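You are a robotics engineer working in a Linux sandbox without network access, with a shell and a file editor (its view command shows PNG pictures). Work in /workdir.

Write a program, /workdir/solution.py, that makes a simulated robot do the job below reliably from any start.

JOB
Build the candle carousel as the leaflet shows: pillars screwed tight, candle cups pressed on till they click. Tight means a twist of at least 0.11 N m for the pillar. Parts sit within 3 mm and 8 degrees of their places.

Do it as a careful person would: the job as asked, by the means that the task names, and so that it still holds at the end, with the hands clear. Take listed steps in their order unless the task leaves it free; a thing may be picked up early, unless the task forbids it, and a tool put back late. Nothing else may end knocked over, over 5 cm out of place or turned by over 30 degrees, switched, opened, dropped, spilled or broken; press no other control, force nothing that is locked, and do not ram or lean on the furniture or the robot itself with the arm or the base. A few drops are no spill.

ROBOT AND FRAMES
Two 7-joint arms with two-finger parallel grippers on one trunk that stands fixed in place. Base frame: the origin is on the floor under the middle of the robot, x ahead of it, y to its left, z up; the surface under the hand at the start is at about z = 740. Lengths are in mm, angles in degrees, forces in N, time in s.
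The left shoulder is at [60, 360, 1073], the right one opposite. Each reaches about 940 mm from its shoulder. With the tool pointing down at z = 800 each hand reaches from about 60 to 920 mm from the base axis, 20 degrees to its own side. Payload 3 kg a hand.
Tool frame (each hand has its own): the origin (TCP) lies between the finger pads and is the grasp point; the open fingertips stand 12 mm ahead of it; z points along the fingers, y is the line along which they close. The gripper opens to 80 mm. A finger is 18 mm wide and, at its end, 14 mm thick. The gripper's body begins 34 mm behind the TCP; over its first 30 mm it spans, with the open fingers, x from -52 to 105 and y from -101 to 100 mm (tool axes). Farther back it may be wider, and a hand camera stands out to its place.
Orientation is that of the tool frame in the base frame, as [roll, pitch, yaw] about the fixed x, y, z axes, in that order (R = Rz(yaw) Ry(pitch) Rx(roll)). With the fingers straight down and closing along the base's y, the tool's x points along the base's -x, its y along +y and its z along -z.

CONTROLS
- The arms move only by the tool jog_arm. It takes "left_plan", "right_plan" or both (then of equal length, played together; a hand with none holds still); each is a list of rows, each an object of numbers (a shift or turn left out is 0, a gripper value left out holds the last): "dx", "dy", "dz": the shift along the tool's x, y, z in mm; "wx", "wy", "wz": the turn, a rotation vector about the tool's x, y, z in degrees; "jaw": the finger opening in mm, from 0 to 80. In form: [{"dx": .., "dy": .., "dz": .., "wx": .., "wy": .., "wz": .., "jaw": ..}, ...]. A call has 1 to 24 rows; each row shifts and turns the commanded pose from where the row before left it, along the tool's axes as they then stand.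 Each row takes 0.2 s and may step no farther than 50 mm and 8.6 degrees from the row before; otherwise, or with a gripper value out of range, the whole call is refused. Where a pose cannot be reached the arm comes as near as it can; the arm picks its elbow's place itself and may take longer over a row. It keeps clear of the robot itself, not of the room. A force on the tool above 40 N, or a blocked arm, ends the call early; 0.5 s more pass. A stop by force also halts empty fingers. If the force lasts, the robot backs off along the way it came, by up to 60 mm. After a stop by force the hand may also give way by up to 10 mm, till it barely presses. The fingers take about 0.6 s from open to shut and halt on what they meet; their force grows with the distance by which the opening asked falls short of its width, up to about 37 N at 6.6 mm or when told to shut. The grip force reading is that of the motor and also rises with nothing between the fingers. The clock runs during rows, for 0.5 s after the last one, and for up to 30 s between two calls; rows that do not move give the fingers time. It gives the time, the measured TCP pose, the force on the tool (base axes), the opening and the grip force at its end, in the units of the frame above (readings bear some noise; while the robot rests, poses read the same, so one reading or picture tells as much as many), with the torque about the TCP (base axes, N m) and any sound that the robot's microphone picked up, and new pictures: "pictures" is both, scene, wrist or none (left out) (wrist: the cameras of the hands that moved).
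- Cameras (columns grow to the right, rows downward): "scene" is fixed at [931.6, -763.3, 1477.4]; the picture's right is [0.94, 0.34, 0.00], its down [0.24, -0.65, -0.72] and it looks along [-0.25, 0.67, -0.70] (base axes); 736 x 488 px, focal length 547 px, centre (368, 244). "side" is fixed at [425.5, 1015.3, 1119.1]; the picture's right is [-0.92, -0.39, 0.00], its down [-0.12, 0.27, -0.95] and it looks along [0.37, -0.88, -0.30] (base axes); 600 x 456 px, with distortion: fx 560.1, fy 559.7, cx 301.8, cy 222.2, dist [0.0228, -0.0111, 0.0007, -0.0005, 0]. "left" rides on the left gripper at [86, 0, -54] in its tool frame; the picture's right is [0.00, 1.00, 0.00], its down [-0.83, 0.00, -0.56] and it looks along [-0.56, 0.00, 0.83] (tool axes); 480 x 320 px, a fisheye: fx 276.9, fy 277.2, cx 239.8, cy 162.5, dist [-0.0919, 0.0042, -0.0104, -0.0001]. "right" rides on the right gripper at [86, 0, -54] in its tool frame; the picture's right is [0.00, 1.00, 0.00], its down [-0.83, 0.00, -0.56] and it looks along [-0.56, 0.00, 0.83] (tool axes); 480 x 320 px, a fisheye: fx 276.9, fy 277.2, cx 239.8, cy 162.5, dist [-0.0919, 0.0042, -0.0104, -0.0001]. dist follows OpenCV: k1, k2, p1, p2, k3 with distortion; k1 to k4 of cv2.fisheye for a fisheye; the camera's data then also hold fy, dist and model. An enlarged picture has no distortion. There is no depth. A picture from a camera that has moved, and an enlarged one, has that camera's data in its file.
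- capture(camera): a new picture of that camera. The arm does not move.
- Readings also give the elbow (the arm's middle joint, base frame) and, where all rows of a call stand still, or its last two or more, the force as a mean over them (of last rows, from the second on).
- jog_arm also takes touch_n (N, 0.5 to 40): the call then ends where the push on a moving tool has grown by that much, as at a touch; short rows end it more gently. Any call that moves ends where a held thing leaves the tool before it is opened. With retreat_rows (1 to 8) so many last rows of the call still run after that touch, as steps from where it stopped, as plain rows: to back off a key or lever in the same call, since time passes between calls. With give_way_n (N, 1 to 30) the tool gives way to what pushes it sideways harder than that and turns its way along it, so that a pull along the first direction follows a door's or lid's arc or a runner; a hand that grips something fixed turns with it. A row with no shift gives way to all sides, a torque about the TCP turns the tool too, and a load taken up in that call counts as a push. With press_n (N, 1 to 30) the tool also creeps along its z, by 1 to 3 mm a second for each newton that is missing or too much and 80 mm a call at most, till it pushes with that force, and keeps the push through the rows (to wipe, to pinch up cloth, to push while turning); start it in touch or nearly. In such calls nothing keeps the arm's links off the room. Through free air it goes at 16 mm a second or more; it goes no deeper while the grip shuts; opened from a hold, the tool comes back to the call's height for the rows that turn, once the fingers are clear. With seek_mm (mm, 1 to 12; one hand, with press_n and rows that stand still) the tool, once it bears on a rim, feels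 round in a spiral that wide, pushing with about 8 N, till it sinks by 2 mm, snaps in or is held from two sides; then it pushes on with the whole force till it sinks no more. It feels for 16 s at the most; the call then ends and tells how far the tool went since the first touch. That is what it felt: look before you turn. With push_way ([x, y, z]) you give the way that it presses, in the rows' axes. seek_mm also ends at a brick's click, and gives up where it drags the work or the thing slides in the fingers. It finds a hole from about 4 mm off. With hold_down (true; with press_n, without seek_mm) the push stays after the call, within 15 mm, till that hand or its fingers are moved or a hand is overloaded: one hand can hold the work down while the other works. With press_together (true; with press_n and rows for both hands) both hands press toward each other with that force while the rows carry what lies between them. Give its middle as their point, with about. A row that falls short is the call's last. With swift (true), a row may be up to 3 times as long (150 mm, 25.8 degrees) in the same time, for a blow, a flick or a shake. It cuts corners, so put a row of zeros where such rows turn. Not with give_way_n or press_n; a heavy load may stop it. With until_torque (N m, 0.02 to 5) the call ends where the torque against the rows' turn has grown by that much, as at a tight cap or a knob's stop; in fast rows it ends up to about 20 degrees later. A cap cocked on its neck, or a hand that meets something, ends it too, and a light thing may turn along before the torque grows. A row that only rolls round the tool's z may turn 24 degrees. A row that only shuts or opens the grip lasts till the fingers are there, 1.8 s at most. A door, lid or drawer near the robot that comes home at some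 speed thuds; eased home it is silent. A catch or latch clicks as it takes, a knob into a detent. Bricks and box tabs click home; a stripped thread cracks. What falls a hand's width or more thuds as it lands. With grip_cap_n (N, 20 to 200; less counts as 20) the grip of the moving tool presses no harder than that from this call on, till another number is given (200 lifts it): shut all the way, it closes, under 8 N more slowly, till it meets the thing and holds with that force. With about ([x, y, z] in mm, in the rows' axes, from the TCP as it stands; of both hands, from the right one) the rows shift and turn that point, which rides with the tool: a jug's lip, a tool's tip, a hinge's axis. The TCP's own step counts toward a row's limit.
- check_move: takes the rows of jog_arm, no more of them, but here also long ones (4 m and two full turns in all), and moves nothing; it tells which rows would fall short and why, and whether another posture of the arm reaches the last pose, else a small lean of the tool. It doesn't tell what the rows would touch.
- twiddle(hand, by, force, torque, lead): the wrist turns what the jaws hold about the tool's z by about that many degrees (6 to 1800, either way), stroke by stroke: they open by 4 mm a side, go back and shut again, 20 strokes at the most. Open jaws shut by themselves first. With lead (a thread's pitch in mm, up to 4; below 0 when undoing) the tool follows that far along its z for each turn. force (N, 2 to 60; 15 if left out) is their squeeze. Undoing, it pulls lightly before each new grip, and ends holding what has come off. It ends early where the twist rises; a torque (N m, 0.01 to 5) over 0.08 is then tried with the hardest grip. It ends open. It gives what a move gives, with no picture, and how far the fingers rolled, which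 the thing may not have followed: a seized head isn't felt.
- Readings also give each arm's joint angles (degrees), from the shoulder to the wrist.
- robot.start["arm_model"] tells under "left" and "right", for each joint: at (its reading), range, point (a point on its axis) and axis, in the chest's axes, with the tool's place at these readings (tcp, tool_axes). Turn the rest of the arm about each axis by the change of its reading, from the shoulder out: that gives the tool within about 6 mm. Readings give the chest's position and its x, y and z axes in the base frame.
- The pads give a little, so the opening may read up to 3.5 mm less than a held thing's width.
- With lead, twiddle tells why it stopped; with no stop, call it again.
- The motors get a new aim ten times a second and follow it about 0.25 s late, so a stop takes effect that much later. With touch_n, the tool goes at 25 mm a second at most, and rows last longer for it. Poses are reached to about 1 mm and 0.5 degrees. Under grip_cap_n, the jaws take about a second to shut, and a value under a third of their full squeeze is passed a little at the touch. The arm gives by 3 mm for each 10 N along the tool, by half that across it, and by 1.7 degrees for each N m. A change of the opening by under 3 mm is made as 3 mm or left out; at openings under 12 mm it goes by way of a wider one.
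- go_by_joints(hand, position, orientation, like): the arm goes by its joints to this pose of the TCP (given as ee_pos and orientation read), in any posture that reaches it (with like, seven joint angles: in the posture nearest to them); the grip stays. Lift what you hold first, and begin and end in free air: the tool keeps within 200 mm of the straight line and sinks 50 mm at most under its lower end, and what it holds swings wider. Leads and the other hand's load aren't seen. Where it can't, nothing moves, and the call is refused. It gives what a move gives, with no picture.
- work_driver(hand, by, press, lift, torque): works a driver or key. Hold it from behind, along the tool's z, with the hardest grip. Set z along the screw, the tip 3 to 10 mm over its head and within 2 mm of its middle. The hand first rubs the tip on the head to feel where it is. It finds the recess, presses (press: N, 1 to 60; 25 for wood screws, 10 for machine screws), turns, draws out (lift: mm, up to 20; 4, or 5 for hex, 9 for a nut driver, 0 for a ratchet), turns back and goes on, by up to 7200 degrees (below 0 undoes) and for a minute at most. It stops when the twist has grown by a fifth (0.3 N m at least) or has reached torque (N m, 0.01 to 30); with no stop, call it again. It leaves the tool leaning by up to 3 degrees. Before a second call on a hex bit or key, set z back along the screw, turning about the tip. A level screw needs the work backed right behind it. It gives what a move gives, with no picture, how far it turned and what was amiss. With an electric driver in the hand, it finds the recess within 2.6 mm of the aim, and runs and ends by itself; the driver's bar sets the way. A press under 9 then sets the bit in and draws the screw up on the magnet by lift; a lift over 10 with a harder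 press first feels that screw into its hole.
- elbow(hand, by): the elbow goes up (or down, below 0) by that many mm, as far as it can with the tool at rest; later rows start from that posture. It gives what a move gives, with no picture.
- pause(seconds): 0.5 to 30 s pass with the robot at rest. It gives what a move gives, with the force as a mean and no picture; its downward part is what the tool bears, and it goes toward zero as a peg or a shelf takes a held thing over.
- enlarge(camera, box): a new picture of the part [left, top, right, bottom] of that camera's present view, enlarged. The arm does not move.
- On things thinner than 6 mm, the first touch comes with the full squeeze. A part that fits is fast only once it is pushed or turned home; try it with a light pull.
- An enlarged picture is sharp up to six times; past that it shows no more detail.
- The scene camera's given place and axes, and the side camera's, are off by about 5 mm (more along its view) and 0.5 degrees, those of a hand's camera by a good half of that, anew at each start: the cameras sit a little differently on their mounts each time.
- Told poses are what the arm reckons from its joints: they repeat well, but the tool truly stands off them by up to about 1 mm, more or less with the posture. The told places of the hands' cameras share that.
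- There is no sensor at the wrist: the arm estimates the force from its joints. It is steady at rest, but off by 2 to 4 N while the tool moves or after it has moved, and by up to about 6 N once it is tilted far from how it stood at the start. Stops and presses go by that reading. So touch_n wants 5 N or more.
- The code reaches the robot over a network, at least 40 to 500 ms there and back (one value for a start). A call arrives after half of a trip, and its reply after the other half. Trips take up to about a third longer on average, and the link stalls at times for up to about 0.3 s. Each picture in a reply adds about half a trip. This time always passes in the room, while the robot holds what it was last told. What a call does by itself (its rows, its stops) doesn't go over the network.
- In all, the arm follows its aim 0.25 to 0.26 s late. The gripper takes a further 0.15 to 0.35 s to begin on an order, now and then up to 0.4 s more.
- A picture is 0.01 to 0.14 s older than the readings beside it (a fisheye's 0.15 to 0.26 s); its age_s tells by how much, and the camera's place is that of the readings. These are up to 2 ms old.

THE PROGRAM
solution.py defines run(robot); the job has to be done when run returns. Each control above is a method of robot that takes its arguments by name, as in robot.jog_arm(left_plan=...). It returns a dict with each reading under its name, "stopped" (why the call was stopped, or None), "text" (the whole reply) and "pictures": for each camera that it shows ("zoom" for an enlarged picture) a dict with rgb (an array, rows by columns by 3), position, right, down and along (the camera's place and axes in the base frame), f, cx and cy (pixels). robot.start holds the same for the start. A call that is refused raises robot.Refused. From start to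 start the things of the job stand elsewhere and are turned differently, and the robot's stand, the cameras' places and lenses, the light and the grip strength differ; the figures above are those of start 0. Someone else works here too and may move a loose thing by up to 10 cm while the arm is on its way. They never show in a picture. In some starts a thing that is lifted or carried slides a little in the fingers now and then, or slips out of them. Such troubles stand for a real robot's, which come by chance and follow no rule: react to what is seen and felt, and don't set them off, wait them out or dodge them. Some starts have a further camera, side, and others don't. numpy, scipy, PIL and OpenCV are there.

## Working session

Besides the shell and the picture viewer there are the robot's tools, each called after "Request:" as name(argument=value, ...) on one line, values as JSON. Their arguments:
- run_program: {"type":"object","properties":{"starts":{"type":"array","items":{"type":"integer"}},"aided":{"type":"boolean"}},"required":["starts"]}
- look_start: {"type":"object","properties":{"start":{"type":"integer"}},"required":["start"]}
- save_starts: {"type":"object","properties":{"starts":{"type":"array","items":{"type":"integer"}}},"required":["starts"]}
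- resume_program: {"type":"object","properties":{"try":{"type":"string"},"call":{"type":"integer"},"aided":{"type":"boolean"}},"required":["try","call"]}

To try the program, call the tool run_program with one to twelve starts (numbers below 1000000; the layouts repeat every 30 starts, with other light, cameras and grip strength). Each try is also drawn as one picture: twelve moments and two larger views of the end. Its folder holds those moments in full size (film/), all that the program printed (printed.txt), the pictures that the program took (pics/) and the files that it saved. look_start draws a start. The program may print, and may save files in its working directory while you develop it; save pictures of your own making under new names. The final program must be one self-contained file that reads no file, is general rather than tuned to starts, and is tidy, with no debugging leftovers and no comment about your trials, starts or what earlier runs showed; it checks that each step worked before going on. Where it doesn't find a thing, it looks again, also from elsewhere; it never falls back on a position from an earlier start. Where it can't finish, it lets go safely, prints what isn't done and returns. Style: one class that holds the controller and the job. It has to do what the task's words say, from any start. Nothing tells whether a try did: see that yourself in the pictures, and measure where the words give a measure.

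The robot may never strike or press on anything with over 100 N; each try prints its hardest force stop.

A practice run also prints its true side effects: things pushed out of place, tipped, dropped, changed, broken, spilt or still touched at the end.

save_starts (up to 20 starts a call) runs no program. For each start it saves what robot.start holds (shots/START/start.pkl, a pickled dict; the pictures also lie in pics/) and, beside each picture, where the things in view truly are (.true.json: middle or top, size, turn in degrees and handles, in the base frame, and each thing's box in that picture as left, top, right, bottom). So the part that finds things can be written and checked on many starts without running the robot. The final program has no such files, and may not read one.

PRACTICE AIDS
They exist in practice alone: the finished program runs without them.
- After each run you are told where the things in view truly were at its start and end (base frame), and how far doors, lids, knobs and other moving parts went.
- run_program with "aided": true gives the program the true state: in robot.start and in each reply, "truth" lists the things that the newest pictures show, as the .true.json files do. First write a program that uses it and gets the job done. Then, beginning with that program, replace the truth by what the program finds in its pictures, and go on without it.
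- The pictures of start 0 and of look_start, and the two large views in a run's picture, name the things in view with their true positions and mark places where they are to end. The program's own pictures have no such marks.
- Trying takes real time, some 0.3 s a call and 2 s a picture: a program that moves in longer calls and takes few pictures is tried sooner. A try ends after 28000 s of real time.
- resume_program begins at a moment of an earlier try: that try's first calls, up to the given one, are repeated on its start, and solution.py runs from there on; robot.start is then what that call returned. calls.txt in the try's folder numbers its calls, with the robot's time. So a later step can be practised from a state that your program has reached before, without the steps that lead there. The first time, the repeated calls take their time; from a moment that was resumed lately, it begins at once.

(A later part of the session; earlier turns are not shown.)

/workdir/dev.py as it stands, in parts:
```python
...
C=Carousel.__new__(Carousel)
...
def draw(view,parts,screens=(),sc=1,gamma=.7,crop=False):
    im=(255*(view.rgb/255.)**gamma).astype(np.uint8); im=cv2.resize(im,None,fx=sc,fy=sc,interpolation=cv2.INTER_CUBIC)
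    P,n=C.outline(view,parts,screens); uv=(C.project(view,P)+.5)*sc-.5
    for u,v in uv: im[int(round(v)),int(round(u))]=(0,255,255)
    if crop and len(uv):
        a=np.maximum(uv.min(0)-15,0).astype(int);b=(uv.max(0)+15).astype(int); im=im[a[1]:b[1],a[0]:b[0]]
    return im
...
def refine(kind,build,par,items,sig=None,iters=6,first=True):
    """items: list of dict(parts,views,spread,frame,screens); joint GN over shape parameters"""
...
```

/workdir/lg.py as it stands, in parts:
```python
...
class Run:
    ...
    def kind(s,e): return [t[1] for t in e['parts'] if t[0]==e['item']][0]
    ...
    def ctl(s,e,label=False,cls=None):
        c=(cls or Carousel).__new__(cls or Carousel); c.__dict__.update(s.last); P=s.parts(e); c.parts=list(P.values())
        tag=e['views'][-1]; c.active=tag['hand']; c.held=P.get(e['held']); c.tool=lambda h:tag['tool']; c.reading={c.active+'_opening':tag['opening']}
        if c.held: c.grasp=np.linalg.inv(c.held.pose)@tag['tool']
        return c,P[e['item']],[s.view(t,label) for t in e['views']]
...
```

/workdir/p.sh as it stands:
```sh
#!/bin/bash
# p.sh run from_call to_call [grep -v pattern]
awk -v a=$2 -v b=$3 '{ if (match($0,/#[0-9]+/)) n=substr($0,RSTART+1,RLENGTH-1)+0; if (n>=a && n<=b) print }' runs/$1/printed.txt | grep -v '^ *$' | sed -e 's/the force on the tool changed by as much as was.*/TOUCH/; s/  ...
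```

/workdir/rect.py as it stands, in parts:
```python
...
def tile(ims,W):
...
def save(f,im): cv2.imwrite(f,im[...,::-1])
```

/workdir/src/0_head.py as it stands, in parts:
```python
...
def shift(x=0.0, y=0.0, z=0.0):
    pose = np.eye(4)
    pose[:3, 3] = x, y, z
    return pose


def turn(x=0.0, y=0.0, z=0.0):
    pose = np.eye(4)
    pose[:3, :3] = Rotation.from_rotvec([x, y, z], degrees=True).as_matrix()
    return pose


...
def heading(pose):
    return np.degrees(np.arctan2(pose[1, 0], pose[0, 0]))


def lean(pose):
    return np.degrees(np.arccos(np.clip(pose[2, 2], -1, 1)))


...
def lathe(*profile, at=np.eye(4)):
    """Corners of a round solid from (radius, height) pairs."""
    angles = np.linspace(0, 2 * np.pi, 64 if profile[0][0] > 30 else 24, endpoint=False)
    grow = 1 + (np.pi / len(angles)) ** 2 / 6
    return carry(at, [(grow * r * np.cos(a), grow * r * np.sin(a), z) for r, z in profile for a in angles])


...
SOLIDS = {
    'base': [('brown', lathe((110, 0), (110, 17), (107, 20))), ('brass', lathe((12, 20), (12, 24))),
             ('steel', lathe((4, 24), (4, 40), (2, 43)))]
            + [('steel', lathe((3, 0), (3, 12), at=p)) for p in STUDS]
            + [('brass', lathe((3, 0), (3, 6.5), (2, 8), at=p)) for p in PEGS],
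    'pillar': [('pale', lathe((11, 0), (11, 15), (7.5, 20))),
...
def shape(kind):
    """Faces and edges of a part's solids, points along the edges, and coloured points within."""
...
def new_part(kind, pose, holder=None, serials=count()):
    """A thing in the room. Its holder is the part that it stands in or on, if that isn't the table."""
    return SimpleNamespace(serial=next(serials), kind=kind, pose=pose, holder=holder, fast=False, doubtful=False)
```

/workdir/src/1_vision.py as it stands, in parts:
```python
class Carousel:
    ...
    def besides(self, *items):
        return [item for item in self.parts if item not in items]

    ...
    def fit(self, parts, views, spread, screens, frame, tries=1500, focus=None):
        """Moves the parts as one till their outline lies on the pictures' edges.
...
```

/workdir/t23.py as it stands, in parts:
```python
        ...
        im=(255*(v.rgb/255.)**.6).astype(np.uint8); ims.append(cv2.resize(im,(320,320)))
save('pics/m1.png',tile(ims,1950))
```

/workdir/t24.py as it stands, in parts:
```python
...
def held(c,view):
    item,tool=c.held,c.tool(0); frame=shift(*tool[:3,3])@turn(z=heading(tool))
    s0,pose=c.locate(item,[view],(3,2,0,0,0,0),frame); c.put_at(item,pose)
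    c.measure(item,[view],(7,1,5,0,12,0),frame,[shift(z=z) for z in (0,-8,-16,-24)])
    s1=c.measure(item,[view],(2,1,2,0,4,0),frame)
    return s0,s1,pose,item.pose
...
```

View /workdir/runs/022_start154/film.png

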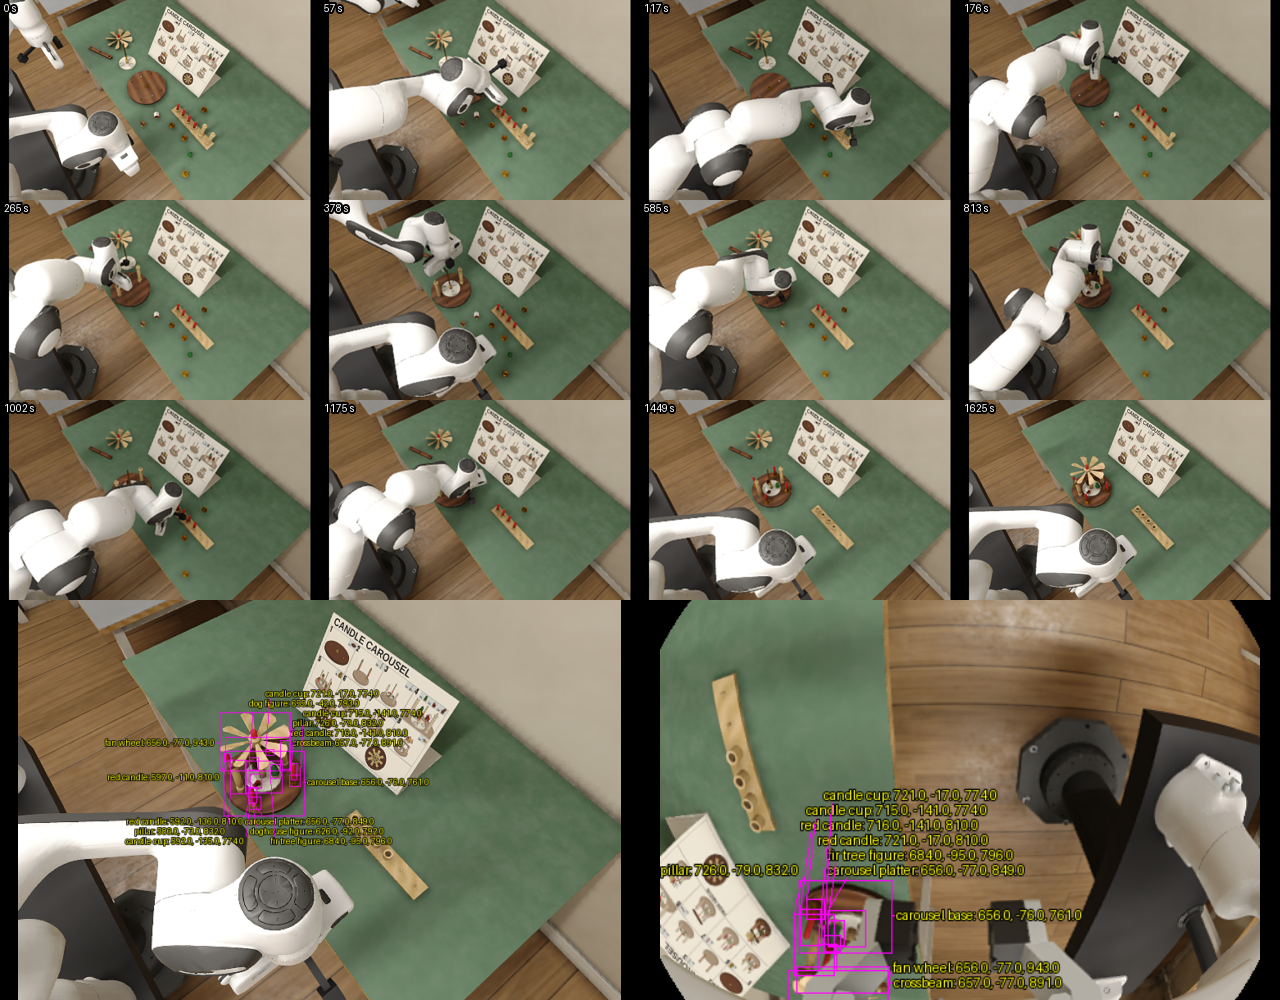

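```bash
cd /workdir && W=150 ./p.sh 022_start152 379 440 "glide calls\|press_n\|touch_n" | grep -v "fit cup held" | head -60; python3 - <<'E'
from lg import *
ims=[]
for name,a,b in (('152',379,446),('156',313,383),('154',297,371)):
    R=Run('022_start'+name)
    for e in R.L:
        n=e['views'][-1]['call']
        if a<n<b and R.kind(e)=='base' and e['focus'] and c_ok(e) if 0 else (a<n<b and R.kind(e)=='base' and e['focus']):
            c,it,V=R.ctl(e); it.pose=e['after']; im=draw(V[0],[c.held,it],[]); im=cv2.resize(im,(380,380),interpolation=cv2.INTER_AREA); cv2.putText(im,'%s %d'%(name,n),(5,15),0,.5,(255,255,255)); ims.append(im)
print(len(ims)); save('pics/m1.png',tile([ims[i] for i in (0,1,3,5,6,7,9,11,12,14)],1950))
E
```

```text
#379 t870 fit base W q0.34 (651.3 19.3 740.0 | 12.7 l0.0) d [1.2 0.2 0. ] err -1.7 0.3 0.5 yaw -0.3
#379 t870 ===== cup cpu 159
#379 t870 PICK cup right score 14.7 az 180 tilt -30 (925.3 -257.3 740.0 | -0.1 l0.0)
#382 t878 fit cup W q0.53 (928.1 -254.9 740.0 | -0.1 l0.0) d [2.8 2.4 0. ] 
#386 t886 HELD cup (928.2 -254.5 770.0 | -0.1 l0.0) d [-0.5 -0.1 0. ] 
#386 t886 opening 21.4 31.0 joints [11.1, 76.8, -8.0, 45.5, 4.6, 28.4, 8.3]
#389 t893 fit base W q0.29 (651.3 19.5 740.0 | 12.7 l0.0) d [0. 0.2 0. ] err -1.7 0.5 0.5 yaw -0.3
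#390 t893 HELD cup (602.9 -52.4 802.9 | 87.3 l0.3) d [-0.6 4.2 -1.2] 
#392 t897 HELD cup (602.5 -54.8 790.8 | 87.3 l0.3) d [-0.9 1.1 -0. ] 
#392 t897 fit base Z F q0.34 (652.8 20.3 740.0 | 12.7 l0.0) d [1.5 0.8 0. ] err -0.2 1.3 0.5 yaw -0.3
#395 t902 touch 7.2 off [0.2 0.4] [0.1 0.4] az -93
#396 t904 PROUD cup 6 [7.2 0.1 0.5]
#399 t907 fit base W q0.29 (651.1 19.4 740.0 | 12.7 l0.0) d [-0.2 -0.1 0. ] err -1.9 0.4 0.5 yaw -0.3
#400 t907 HELD cup (605.0 -56.7 790.2 | 87.3 l0.3) d [ 0.4 -0.9 0. ] 
#402 t911 HELD cup (602.6 -56.5 790.1 | 87.3 l0.3) d [ 0.5 0.3 -0. ] 
#402 t911 fit base Z F q0.35 (652.9 20.2 740.0 | 12.7 l0.0) d [1.7 0.8 0. ] err -0.1 1.2 0.5 yaw -0.3
#405 t915 touch 7.2 off [-0.8 -0.2] [-1.1 -0.2] az -93
#406 t917 PROUD cup 6 [ 7.1 -1.1 -0.2]
#408 t918 fit base W q0.28 (651.3 19.2 740.0 | 12.7 l0.0) d [ 0.1 -0.2 0. ] err -1.7 0.2 0.5 yaw -0.3
#409 t918 HELD cup (603.8 -55.3 788.9 | 87.3 l0.3) d [-0.2 -0.4 0. ] 
#411 t922 HELD cup (603.6 -56.4 788.5 | 87.8 l0.5) d [0.1 0.9 0. ] 
#411 t922 fit base Z F q0.39 (653.0 20.3 740.0 | 12.7 l0.0) d [1.7 1.1 0. ] err -0.0 1.3 0.5 yaw -0.3
#413 t926 touch 7.2 off [ 0.6 -0.1] [ 1. -0.3] az -92
#414 t928 PROUD cup 6 [ 7.2 1. -0.1]
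#416 t929 fit base W q0.28 (651.1 19.4 740.0 | 12.7 l0.0) d [-0.2 0.2 0. ] err -1.9 0.4 0.5 yaw -0.3
#417 t929 HELD cup (605.8 -57.6 788.4 | 87.8 l0.5) d [ 0. -0.4 0. ] 
#419 t933 HELD cup (602.2 -56.1 788.5 | 87.8 l0.3) d [-0.6 0.9 0. ] 
#419 t933 fit base Z F q0.37 (652.9 20.7 740.0 | 12.7 l0.0) d [1.8 1.3 0. ] err -0.1 1.7 0.5 yaw -0.3
#421 t937 touch 7.1 off [-0.7 -0.3] [-0.5 -0.3] az -93
#422 t939 PROUD cup 6 [ 7. -0.5 -0.2]
#425 t941 fit base W q0.28 (651.1 19.2 740.0 | 12.7 l0.0) d [-0. -0.2 0. ] err -1.9 0.2 0.5 yaw -0.3
#426 t941 HELD cup (606.5 -55.9 790.1 | 87.8 l0.3) d [ 0.5 -0.2 -0. ] 
#428 t945 HELD cup (603.3 -57.1 790.2 | 87.5 l0.2) d [ 0. -0.8 0. ] 
#428 t945 fit base Z F q0.33 (652.9 20.2 740.0 | 12.7 l0.0) d [1.8 1. 0. ] err -0.1 1.2 0.5 yaw -0.3
#431 t950 touch 7.1 off [-0. 0.2] [ 0.1 -0.3] az -93
#432 t952 PROUD cup 6 [ 7.1 0.1 -0.3]
#434 t954 fit base W q0.27 (651.1 19.2 740.0 | 12.7 l0.0) d [0. 0.1 0. ] err -1.9 0.2 0.5 yaw -0.3
#435 t954 HELD cup (604.1 -55.7 789.0 | 87.5 l0.2) d [-0. -0.1 0. ] 
#437 t957 HELD cup (603.0 -57.0 789.0 | 87.5 l0.2) d [ 0.1 -0.6 0. ] 
#437 t957 fit base Z F q0.47 (653.0 20.1 740.0 | 12.7 l0.0) d [1.9 0.9 0. ] err 0.0 1.1 0.5 yaw -0.3
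#440 t963 touch 0.9 off [ 0. -0.2] [0.3 0.2] az -93
17
```

View /workdir/pics/m1.png

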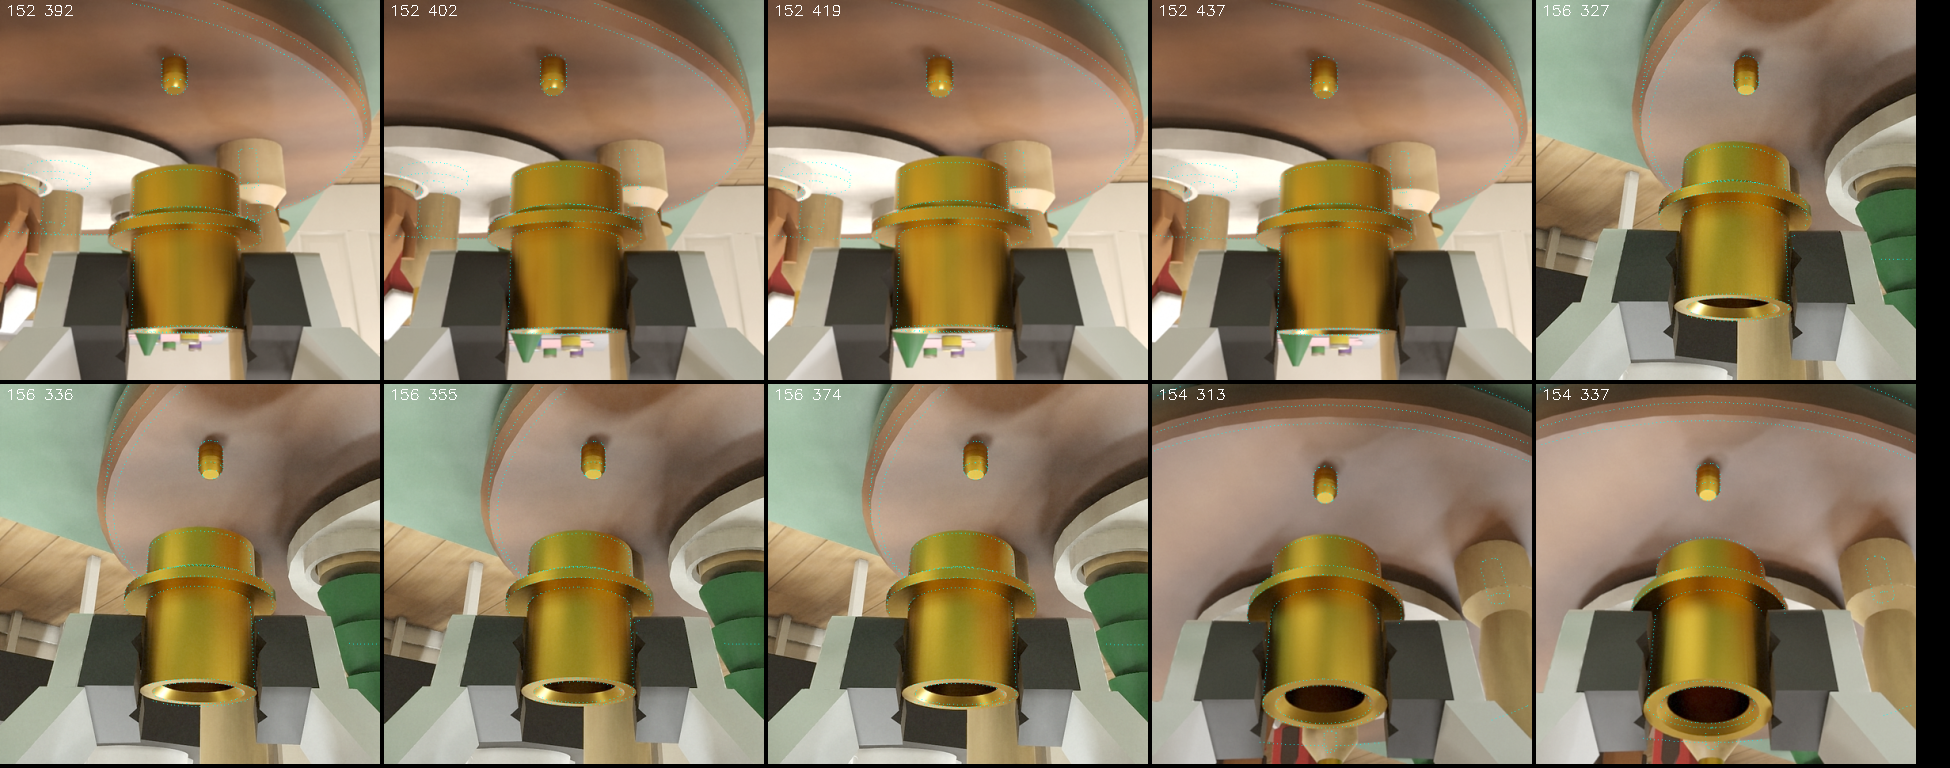

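```bash
cd /workdir && cat > t25.py <<'E'
from lg import *
import re
SOLIDS['peg']=[('brass', lathe((3, 0), (3, 6.5), (2, 8)))]
RUNS22=[f'022_start{k}' for k in (152,154,156,158)]
for name in sys.argv[1:] or RUNS22:
    R=Run(name); txt=open(f'runs/{name}/printed.txt').read()
    for e in R.L:
        if R.kind(e)=='base' and e['focus'] and e['views'][-1]['zoom'] and e['held'] is not None:
            c,b,V=R.ctl(e)
            if c.held.kind!='cup': continue
            v=V[0]; n=v.tag['call']; T1=v.tag['tool']; FF=turn(z=heading(T1)); F=FF[:3,:3]
            m=[m for m in re.finditer(r"#(\d+) \w+ \{'press_n': 6\} (\[.*?\])[^\n]*\n#\d+ t\d+ +PROUD cup 6 \[ *(\S+)",txt) if n<int(m[1])<n+7]
            if not m: continue
            m=m[0]; mt=[x for x in re.finditer(r"#(\d+) \w+ \{'touch_n': 6\} (\[.*?\])",txt) if n<int(x[1])<int(m[1])]
            ee=np.array(eval((mt[-1] if mt else m)[2])); d=shift(*(ee-T1[:3,3]))
            peg2=e['after']@np.linalg.inv(b.pose)@e['frame']
            s='%s %d tilt %3.0f proud %5s old %s'%(name[-3:],n,np.degrees(np.arcsin(T1[2,0])),m[3],np.round((d@c.held.pose-peg2)[:3,3]@F,1))
            for sp in ((3,2,3,0,0,0),(3,2,3,4,6,0)):
                cup=new_part('cup',c.held.pose); fr=lambda p:shift(*p[:3,3])@shift(z=14)@FF
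                C.fit([cup],[v],sp,[],fr(cup.pose),4000); q=C.fit([cup],[v],np.array(sp)/2,[],fr(cup.pose),1000)
                s+=' | q%.2f %s l%.0f'%(q,np.round((d@cup.pose-peg2)[:3,3]@F,1),lean(cup.pose))
            bb=new_part('base',e['after']); q=C.fit([bb],[v],(3,3,3,0,0,0),c.besides(b),e['frame']@turn(z=heading(T1)-heading(e['frame'])),3000)
            s+=' | base q%.2f %s'%(q,np.round((bb.pose-e['after'])[:3,3]@F,1))
            print(s)
E
(python3 t25.py 022_start{152,154} > f0.txt &  python3 t25.py 022_start{156,158} > f1.txt; wait); cat f0.txt f1.txt
```

```text
152 312 tilt -20 proud   7.2 old [-0.4 -0.6  7.2] | q0.38 [ 0.4 -0.6  7.5] l0 | q0.45 [-0.2 -0.3  7.4] l1 | base q0.47 [-0.1 -2.7 -0.7]
152 322 tilt -20 proud   1.1 old [-0.9 -0.2  1.2] | q0.38 [-0.3 -0.2  1.4] l0 | q0.43 [-0.8 -0.5  1.4] l1 | base q0.49 [-0.2 -2.6 -0.8]
152 348 tilt -10 proud   0.9 old [ 0.1 -0.1  0.9] | q0.31 [-0.9 -0.1  0.6] l0 | q0.39 [-1.3 -0.1  0.5] l1 | base q0.62 [2.1 0.3 0.3]
152 370 tilt -10 proud   0.7 old [-0.2  0.1  0.8] | q0.39 [-1.5  0.2  0.3] l0 | q0.47 [-2.4  0.3  0. ] l1 | base q0.61 [2.4 0.1 0.9]
152 392 tilt -30 proud   7.2 old [-0.4  0.1  7.2] | q0.44 [0.5 0.7 7.4] l0 | q0.45 [0.4 0.8 7.4] l0 | base q0.49 [ 3.1 -0.4  1.2]
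152 402 tilt -29 proud   7.1 old [-1.1 -1.1  7.2] | q0.44 [-0.6 -1.1  7.3] l0 | q0.44 [-0.6 -1.   7.3] l0 | base q0.49 [ 3.3 -0.3  1.4]
152 411 tilt -30 proud   7.2 old [1.6 1.  7.2] | q0.46 [2.2 1.  7.3] l0 | q0.43 [3.5 0.8 7.5] l1 | base q0.48 [ 3.8 -0.3  1.7]
152 419 tilt -29 proud    7. old [0.3 0.7 7.1] | q0.46 [1.6 1.3 7.4] l0 | q0.46 [2.3 1.4 7.5] l1 | base q0.48 [ 3.8 -0.4  1.6]
152 428 tilt -30 proud   7.1 old [ 0.3 -1.1  7.1] | q0.43 [ 0.8 -1.1  7.2] l0 | q0.44 [ 0.9 -1.1  7.2] l0 | base q0.47 [ 3.4 -0.3  1.5]
152 437 tilt -30 proud   0.9 old [-2.8  0.2  0.9] | q0.46 [-3.   0.3  0.8] l0 | q0.47 [-2.9  0.3  0.8] l0 | base q0.49 [ 3.2 -0.5  1.4]
154 313 tilt -10 proud   1.8 old [ 1.3 -0.6  6.3] | q0.38 [ 2.  -0.7  6.8] l0 | q0.47 [ 4.2 -1.   7.5] l3 | base q0.71 [ 2.2 -0.2  0.2]
154 325 tilt -10 proud  -0.9 old [-1.5 -0.4  0.1] | q0.30 [-2.3 -0.4 -0.4] l0 | q0.39 [-1.  -0.6  2.8] l7 | base q0.71 [ 2.5 -0.3  0.6]
154 337 tilt -10 proud   3.9 old [ 2.  -0.5  4.6] | q0.28 [ 1.  -0.6  4. ] l0 | q0.44 [ 5.1 -0.9  7.9] l3 | base q0.74 [ 2.2 -0.1  0.3]
154 349 tilt  -2 proud   3.7 old [0.7 0.2 3.7] | q0.36 [0.4 0.2 3.4] l0 | q0.36 [1.8 0.1 5.4] l2 | base q0.72 [ 2.4 -0.1  0.4]
154 361 tilt  -3 proud   3.5 old [-0.3 -0.8  3.5] | q0.35 [-0.6 -0.8  3.2] l0 | q0.36 [ 0.7 -0.9  5.4] l3 | base q0.72 [ 2.2 -0.1  0.2]
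154 405 tilt -10 proud   1.6 old [ 0.5 -0.   1.7] | q0.40 [-1.4  0.2  1. ] l0 | q0.39 [-1.3  0.2  1. ] l0 | base q0.69 [2.1 0.  0.2]
154 429 tilt -10 proud    1. old [-0.5 -0.1  1.3] | q0.33 [-0.1 -0.1  1.5] l0 | q0.39 [-0.9  0.1  1.3] l1 | base q0.61 [ 2.5 -0.   0.5]
154 451 tilt -10 proud  11.6 old [ 0.8 -0.2 11.6] | q0.37 [-4.6 -0.5  7.7] l0 | q0.39 [-4.8 -0.4  7.7] l1 | base q0.41 [ 1.6  1.7 -0.1]
154 460 tilt -13 proud   8.2 old [-0.8  0.5  8.2] | q0.45 [-1.1  0.5  8.1] l0 | q0.44 [-1.1  0.5  8.1] l0 | base q0.40 [2.  1.6 0.1]
154 469 tilt -13 proud   2.5 old [0.9 0.4 2.7] | q0.44 [0.9 0.4 2.7] l0 | q0.44 [1.2 0.4 2.8] l1 | base q0.40 [2.  1.6 0.2]
154 492 tilt  30 proud   0.8 old [ 1.3 -0.9  0.9] | q0.39 [ 1.9 -0.8  2.7] l0 | q0.53 [ 1.6 -0.8  3. ] l1 | base q0.22 [-0.3  0.2  0.2]
156 294 tilt -10 proud   7.1 old [ 0.6 -0.4  6.9] | q0.40 [ 2.  -0.3  7.4] l0 | q0.43 [ 2.6 -0.3  7.6] l3 | base q0.68 [1.9 0.4 0.1]
156 304 tilt -10 proud   1.2 old [-1.   0.1  1.3] | q0.36 [-0.6  0.1  1.5] l0 | q0.42 [-1.6  0.1  1.2] l1 | base q0.66 [ 1.8  0.3 -0.1]
156 327 tilt -20 proud   7.4 old [0.1 0.6 7.4] | q0.39 [1.1 0.6 7.8] l0 | q0.49 [3.8 0.  8.3] l3 | base q0.55 [0.6 2.2 0.4]
156 336 tilt -20 proud    6. old [-1.6 -0.3  6.6] | q0.40 [-2.  -0.3  6.5] l0 | q0.49 [-1.6 -0.4  6.4] l1 | base q0.51 [0.6 2.1 0.3]
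156 345 tilt -20 proud   7.2 old [ 2.  -0.2  7.3] | q0.41 [ 1.8 -0.2  7.2] l0 | q0.50 [ 2.2 -0.2  7.1] l1 | base q0.54 [0.4 2.2 0.3]
156 355 tilt -20 proud   6.8 old [0.2 1.2 6.9] | q0.40 [1.  1.1 7.3] l0 | q0.44 [2.4 0.9 7.6] l1 | base q0.55 [0.5 2.2 0.4]
156 364 tilt -20 proud   7.3 old [ 0.9 -1.3  7.3] | q0.41 [ 1.8 -1.4  7.7] l0 | q0.45 [ 2.9 -1.4  8. ] l1 | base q0.56 [0.3 2.2 0.3]
156 374 tilt -20 proud    1. old [-2.1  0.3  1.1] | q0.43 [-0.6  0.1  1.8] l0 | q0.46 [0.2 0.  2. ] l1 | base q0.55 [0.4 2.2 0.3]
156 396 tilt -15 proud   4.1 old [0.1 0.8 4.2] | q0.39 [-0.   0.8  4. ] l0 | q0.42 [1.2 1.1 6.8] l6 | base q0.46 [2.  0.  0.1]
156 408 tilt -12 proud   3.5 old [-0.4  0.2  3.5] | q0.38 [-0.3  0.2  3.6] l0 | q0.44 [ 1.3 -0.   6.7] l6 | base q0.46 [ 1.4  0.6 -0.3]
156 420 tilt   0 proud   6.8 old [1.2 0.9 6.8] | q0.42 [1.3 0.9 6.9] l0 | q0.43 [1.2 0.8 6.9] l0 | base q0.41 [ 1.6  0.8 -0.3]
156 430 tilt   0 proud   0.7 old [-1.   0.8  4.9] | q0.43 [-1.4  0.8  4.7] l0 | q0.43 [-1.4  0.8  4.7] l0 | base q0.41 [ 1.4  0.7 -0.5]
156 451 tilt   0 proud   1.5 old [-0.   0.2  5.4] | q0.42 [-1.5  0.2  4.5] l0 | q0.47 [-2.2  0.3  4.4] l1 | base q0.55 [ 1.7 -0.7 -0.4]
158 288 tilt -10 proud   1.2 old [ 0.1 -0.4  4.6] | q0.39 [-1.6 -0.5  4. ] l0 | q0.43 [-2.1 -0.6  3.9] l1 | base q0.62 [ 0.4 -2.  -1. ]
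158 313 tilt -10 proud   1.4 old [ 0.6 -0.   1.6] | q0.32 [-0.6 -0.   1.2] l0 | q0.39 [-0.1 -0.1  1.4] l0 | base q0.62 [ 1.9  0.3 -0.1]
158 337 tilt -20 proud  11.6 old [-0.  -1.1 11.6] | q0.39 [-2.2 -1.   8.5] l0 | q0.44 [-1.  -1.1  8.7] l1 | base q0.45 [3.4 0.9 1.1]
158 346 tilt -18 proud   1.4 old [-1.6  0.3  1.5] | q0.40 [-1.2  0.4  1.7] l0 | q0.41 [-1.1  0.4  1.7] l0 | base q0.49 [3.1 0.9 1. ]
158 384 tilt  30 proud   1.8 old [0.9 0.1 5.4] | q0.39 [1.1 0.2 6.1] l0 | q0.50 [0.9 0.3 6.7] l2 | base q0.50 [-0.5  0.2  0.2]
```

```bash
cd /workdir && grep -h "RING" runs/022_start*/printed.txt | cut -c1-100; grep -h "PROUD cup 2" runs/022_start*/printed.txt | cut -c1-60 | tr '\n' ';'; W=170 ./p.sh 022_start154 313 372 "glide calls\|fit base W" | grep -v "fit cup held"
```

```text
#170 t415   RING moved [-1.7 -0.5 -1.4] foot moved [0.6 0.1 0.3]
#232 t558   RING moved [ 0.2  0.8 -1.6] foot moved [ 1.7 -0.2  0.7]
#287 t682   RING moved [-1.1  0.8 -2.1] foot moved [3.9 0.8 0.8]
#164 t453   RING moved [-1.  -0.1 -1.5] foot moved [1.8 0.2 0.4]
#221 t594   RING moved [-0.7  0.3 -2.6] foot moved [-1.3  0.  -1.1]
#265 t708   RING moved [ 0.5  0.9 -1.1] foot moved [ 5.2 -0.5  0.2]
#277 t728   RING moved [-0.4  0.6 -1.3] foot moved [ 0.7  0.2 -0.1]
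#288 t746   RING moved [-0.2  0.5 -1.5] foot moved [1.8 0.3 0.1]
#168 t459   RING moved [-0.9 -0.2 -1.6] foot moved [ 1.  -0.1  0.3]
#210 t558   RING moved [-1.3  0.  -1.6] foot moved [ 1.8  0.1 -0.3]
#273 t724   RING moved [ 0.1 -0.1 -1.7] foot moved [3.3 0.8 0.6]
#152 t431   RING moved [-0.5 -0.6 -2. ] foot moved [0.4 0.  0.1]
#208 t571   RING moved [-0.1 -0.3 -0.8] foot moved [3.5 0.1 0.7]
#262 t709   RING moved [-1.6  0.6 -1.1] foot moved [3.9 0.7 1.6]
#327 t760   PROUD cup 26 [-0.1  0.8 -0.3];#353 t818   PROUD cup 26 [-0.9  1.3  1.6];#375 t865   PROUD cup 26 [-2.   0.6  0.4];#442 t967   PROUD cup 26 [-0.7  0.6  0.5];#318 t821   PROUD cup 26 [-1.3  3.1  1.8];#330 t845   PROUD cup 26 [-1.2  2.7  1.1];#342 t867   PROUD cup 26 [3.1 0.9 1. ];#354 t890   PROUD cup 26 [3.3 1.8 0.3];#366 t915   PROUD cup 26 [3.3 1.1 0.9];#410 t1037   PROUD cup 26 [-0.5  1.1  0.8];#434 t1095   PROUD cup 26 [-0.4  1.8  0.6];#474 t1177   PROUD cup 26 [-1.   1.2  1.2];#497 t1236   PROUD cup 26 [-9.9  1.8  1.3];#309 t797   PROUD cup 26 [-1.5  2.3  0.8];#379 t923   PROUD cup 26 [-0.8  1.7  1.3];#401 t970   PROUD cup 26 [-3.8  2.3  2.8];#413 t992   PROUD cup 26 [-2.4  1.3  1.1];#435 t1029   PROUD cup 26 [-0.5  2.   0.9];#456 t1072   PROUD cup 26 [0.1 1.8 0.8];#293 t784   PROUD cup 26 [-1.1  2.8 -1.1];#318 t849   PROUD cup 26 [-1.   1.4  1.5];#351 t921   PROUD cup 26 [0.2 1.3 0.5];#389 t1021   PROUD cup 26 [-0.1  0.3  0.3];#313 t810 HELD cup (720.7 -17.3 790.7 | -107.4 l0.4) d [-0.4 -0.4 -0. ] err 0.6 -1.3 -0.3
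#313 t810 fit base Z F q0.62 (652.4 -80.0 740.0 | -2.4 l0.0) d [-2.1 -1.7 0. ] err 0.4 -1.0 0.5 yaw -0.4
 #316 right {'touch_n': 6} [719.3, -17.9, 793.8] F [1.5, -0.5, -0.4] Mz -0.06 w 21.3 row 6: TOUCH
#316 t817 touch 6.3 off [0.8 0.3] [1.4 0.5] az 43
 #317 right {'press_n': 6} [718.6, -17.5, 789.3] F [-1.6, -1.7, 4.4] Mz -0.01 w 21.2
#317 t818 PROUD cup 6 [1.8 0.7 0.9]
 #318 right {'press_n': 26} [720.7, -16.7, 786.2] F [-7.2, -4.2, 26.9] Mz -0.01 w 20.9
#318 t821 PROUD cup 26 [-1.3 3.1 1.8]
 #319 right {'press_n': 30} [721.1, -16.4, 786.1] F [-8.1, -4.7, 29.9] Mz 0.02 w 20.9
#319 t824 PROUD cup 30 [-1.4 3.5 2.1]
#323 t828 HELD cup (719.7 -19.1 790.0 | -107.5 l0.8) d [-2.4 -2. -0. ] err -0.5 -2.1 -2.0
#325 t833 HELD cup (719.9 -18.9 789.8 | -107.5 l0.2) d [-0.2 -0.6 -0. ] err -0.1 -1.9 -2.2
#325 t833 fit base Z F q0.65 (652.2 -80.4 740.0 | -2.4 l0.0) d [-1.9 -1.6 0. ] err 0.2 -1.4 0.5 yaw -0.4
 #328 right {'touch_n': 6} [719.6, -17.4, 787.6] F [0.0, -1.0, 1.4] Mz -0.1 w 20.9 row 8: TOUCH
#328 t840 touch 0.1 off [ 0.1 -0.4] [ 0.1 -0.4] az 42
 #329 right {'press_n': 6} [719.8, -17.3, 786.6] F [-1.2, -1.6, 4.1] Mz -0.04 w 20.9
#329 t842 PROUD cup 6 [-0.9 0.4 -0.3]
 #330 right {'press_n': 26} [722.0, -16.0, 786.3] F [-8.1, -5.8, 26.6] Mz -0.09 w 20.9
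#330 t845 PROUD cup 26 [-1.2 2.7 1.1]
 #331 right {'press_n': 30} [722.3, -15.9, 786.2] F [-7.9, -4.8, 29.3] Mz -0.09 w 20.9
#331 t848 PROUD cup 30 [-1.3 3.1 1.3]
#335 t851 HELD cup (721.1 -18.7 790.3 | -107.3 l0.6) d [0.4 0.5 0. ] err -0.0 -1.6 -1.7
#337 t856 HELD cup (721.0 -18.4 789.9 | -107.3 l0.3) d [-0.7 -0.6 -0. ] err 0.0 -2.5 -2.1
#337 t856 fit base Z F q0.62 (653.2 -80.0 740.0 | -2.4 l0.0) d [-1.9 -1.7 0. ] err 0.2 -2.0 0.5 yaw -0.4
 #340 right {'touch_n': 6} [723.5, -14.9, 792.1] F [1.5, -0.3, -0.3] Mz 0.09 w 20.7 row 6: TOUCH
#340 t863 touch 4.6 off [ 0.7 -0.2] [0.9 0.1] az 43
 #341 right {'press_n': 6} [722.7, -14.7, 791.4] F [0.1, -1.5, 5.3] Mz 0.02 w 20.7
#341 t864 PROUD cup 6 [3.9 0. 0.3]
 #342 right {'press_n': 26} [723.7, -13.9, 790.6] F [-5.5, -5.1, 24.7] Mz -0.05 w 20.7
#342 t867 PROUD cup 26 [3.1 0.9 1. ]
 #343 right {'press_n': 30} [723.9, -13.8, 790.5] F [-5.0, -4.3, 29.3] Mz -0.04 w 20.7
#343 t870 PROUD cup 30 [3. 1.2 1.2]
#347 t874 HELD cup (718.8 -20.3 788.7 | -107.1 l7.5) d [-3.3 -3.1 -0.4] err -1.9 -4.0 -3.5
#349 t879 HELD cup (722.7 -16.8 789.8 | -107.4 l0.1) d [ 0.3 0.5 -0. ] err -1.3 -2.8 -3.2
#349 t879 fit base Z F q0.65 (653.6 -79.6 740.0 | -2.4 l0.0) d [-1.9 -1.6 0. ] err 0.6 -1.6 0.5 yaw -0.4
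 #352 right {'touch_n': 6} [722.8, -14.6, 792.4] F [0.2, 0.4, 0.4] Mz 0.1 w 20.7 row 7: TOUCH
#352 t886 touch 3.7 off [0.5 0.1] [ 1.3 -0.3] az 43
 #353 right {'press_n': 6} [722.8, -14.5, 792.4] F [0.3, 1.2, 4.9] Mz 0.09 w 20.7
#353 t887 PROUD cup 6 [ 3.7 1.3 -0.2]
 #354 right {'press_n': 26} [723.3, -13.9, 792.0] F [-5.6, -3.4, 24.4] Mz 0.09 w 20.7
#354 t890 PROUD cup 26 [3.3 1.8 0.3]
 #355 right {'press_n': 30} [723.8, -13.6, 792.1] F [-6.4, -4.0, 29.6] Mz 0.06 w 20.7
#355 t893 PROUD cup 30 [3.4 2.3 0.7]
#359 t898 HELD cup (720.5 -17.5 790.0 | -107.3 l0.2) d [-0.1 -0.5 0. ] err -1.5 -3.4 -4.0
#361 t903 HELD cup (721.8 -16.3 790.5 | -107.3 l0.2) d [-0.1 0.2 -0. ] err -1.3 -3.2 -3.5
#361 t903 fit base Z F q0.64 (654.2 -79.3 740.0 | -2.4 l0.0) d [-1.5 -1.5 0. ] err 0.2 -1.3 0.5 yaw -0.4
 #364 right {'touch_n': 6} [723.4, -15.5, 792.2] F [0.8, -1.2, 0.4] Mz 0.08 w 20.7 row 6: TOUCH
#364 t910 touch 3.5 off [-0.2 -0.5] [-0.6 0. ] az 43
 #365 right {'press_n': 6} [723.5, -15.5, 792.2] F [-1.0, -2.2, 5.9] Mz 0.08 w 20.7
#365 t912 PROUD cup 6 [ 3.5 -0.5 0. ]
 #366 right {'press_n': 26} [725.2, -14.8, 792.0] F [-5.2, -5.9, 25.9] Mz -0.03 w 20.7
#366 t915 PROUD cup 26 [3.3 1.1 0.9]
 #367 right {'press_n': 30} [725.9, -14.3, 792.2] F [-4.8, -4.9, 28.8] Mz -0.04 w 20.7
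#367 t918 PROUD cup 30 [3.5 1.8 1.4]
#371 t922 HELD cup (725.4 -16.6 794.0 | -107.3 l6.4) d [1.6 1.4 3.9] err 1.6 -0.6 -0.0
#371 t922 !!!!! the cup sits badly in the fingers
#371 t922 ===== mishap cpu 151
Looking again, because the cup sits badly in the fingers.
#372 t922 HELD cup (725.5 -16.6 794.0 | -107.3 l6.4) d [ 0. 0.1 -0. ] err 1.7 -0.6 -0.0
```

```bash
cd /workdir && cat > t26.py <<'E'
from lg import *
RUNS22=[f'022_start{k}' for k in (152,154,156,158)]
items=[];ims=[]
SOLIDS['peg']=[('brass', lathe((3, 0), (3, 6.5), (2, 8)))]
for name in RUNS22:
    R=Run(name); last=None
    for e in R.L:
        if R.kind(e)=='base' and e['focus'] and e['views'][-1]['zoom'] and e['held'] is not None:
            c,b,V=R.ctl(e)
            if c.held.kind!='cup': continue
            P=e['after']@np.linalg.inv(b.pose)@e['frame']; key=tuple((P[:2,3]/20).round())
            if key==last: continue
            last=key; items.append(dict(parts=[new_part('peg',P)],views=V,spread=(2,2,0,0,0,0)))
r=refine('peg',lambda p:[('brass',lathe((p.r,0),(p.r,p.h0),(p.r1,p.h)))],dict(r=3,h0=6.5,r1=2,h=8),items,first=False)
for it in items:
    v=it['views'][0]; im=draw(v,it['parts'],[],3,crop=True); ims.append(cv2.resize(im,(int(im.shape[1]*300/im.shape[0]),300)))
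    print(np.round(it['step'][:2]@it['frame'][:2,:2].T@turn(z=heading(v.tag['tool']))[:2,:2],1),round(np.degrees(np.arcsin(v.tag['tool'][2,0]))),end='; ')
save('pics/m1.png',tile(ims,1950))
E
python3 t26.py
```

```text
peg q [0.07 0.53] {'r': 2.94, 'h0': 6.39, 'r1': 1.99, 'h': 7.65}
[-0.5  0. ] -20; [-0.2 -0. ] -10; [-0.4  0. ] -10; [-0.5  0. ] -30; [-0.3  0. ] -10; [-0.2  0. ] -10; [-0.2 -0. ] -10; [ 2.1 -0.9] 30; [-0.3 -0. ] -10; [-0.5 -0. ] -20; [-0.4 -0. ] -15; [-0.1  0.1] 0; [-0.4  0. ] -10; [-0.3  0. ] -10; [-0.4 -0. ] -20; [-0.4 -1.1] 30; 
```

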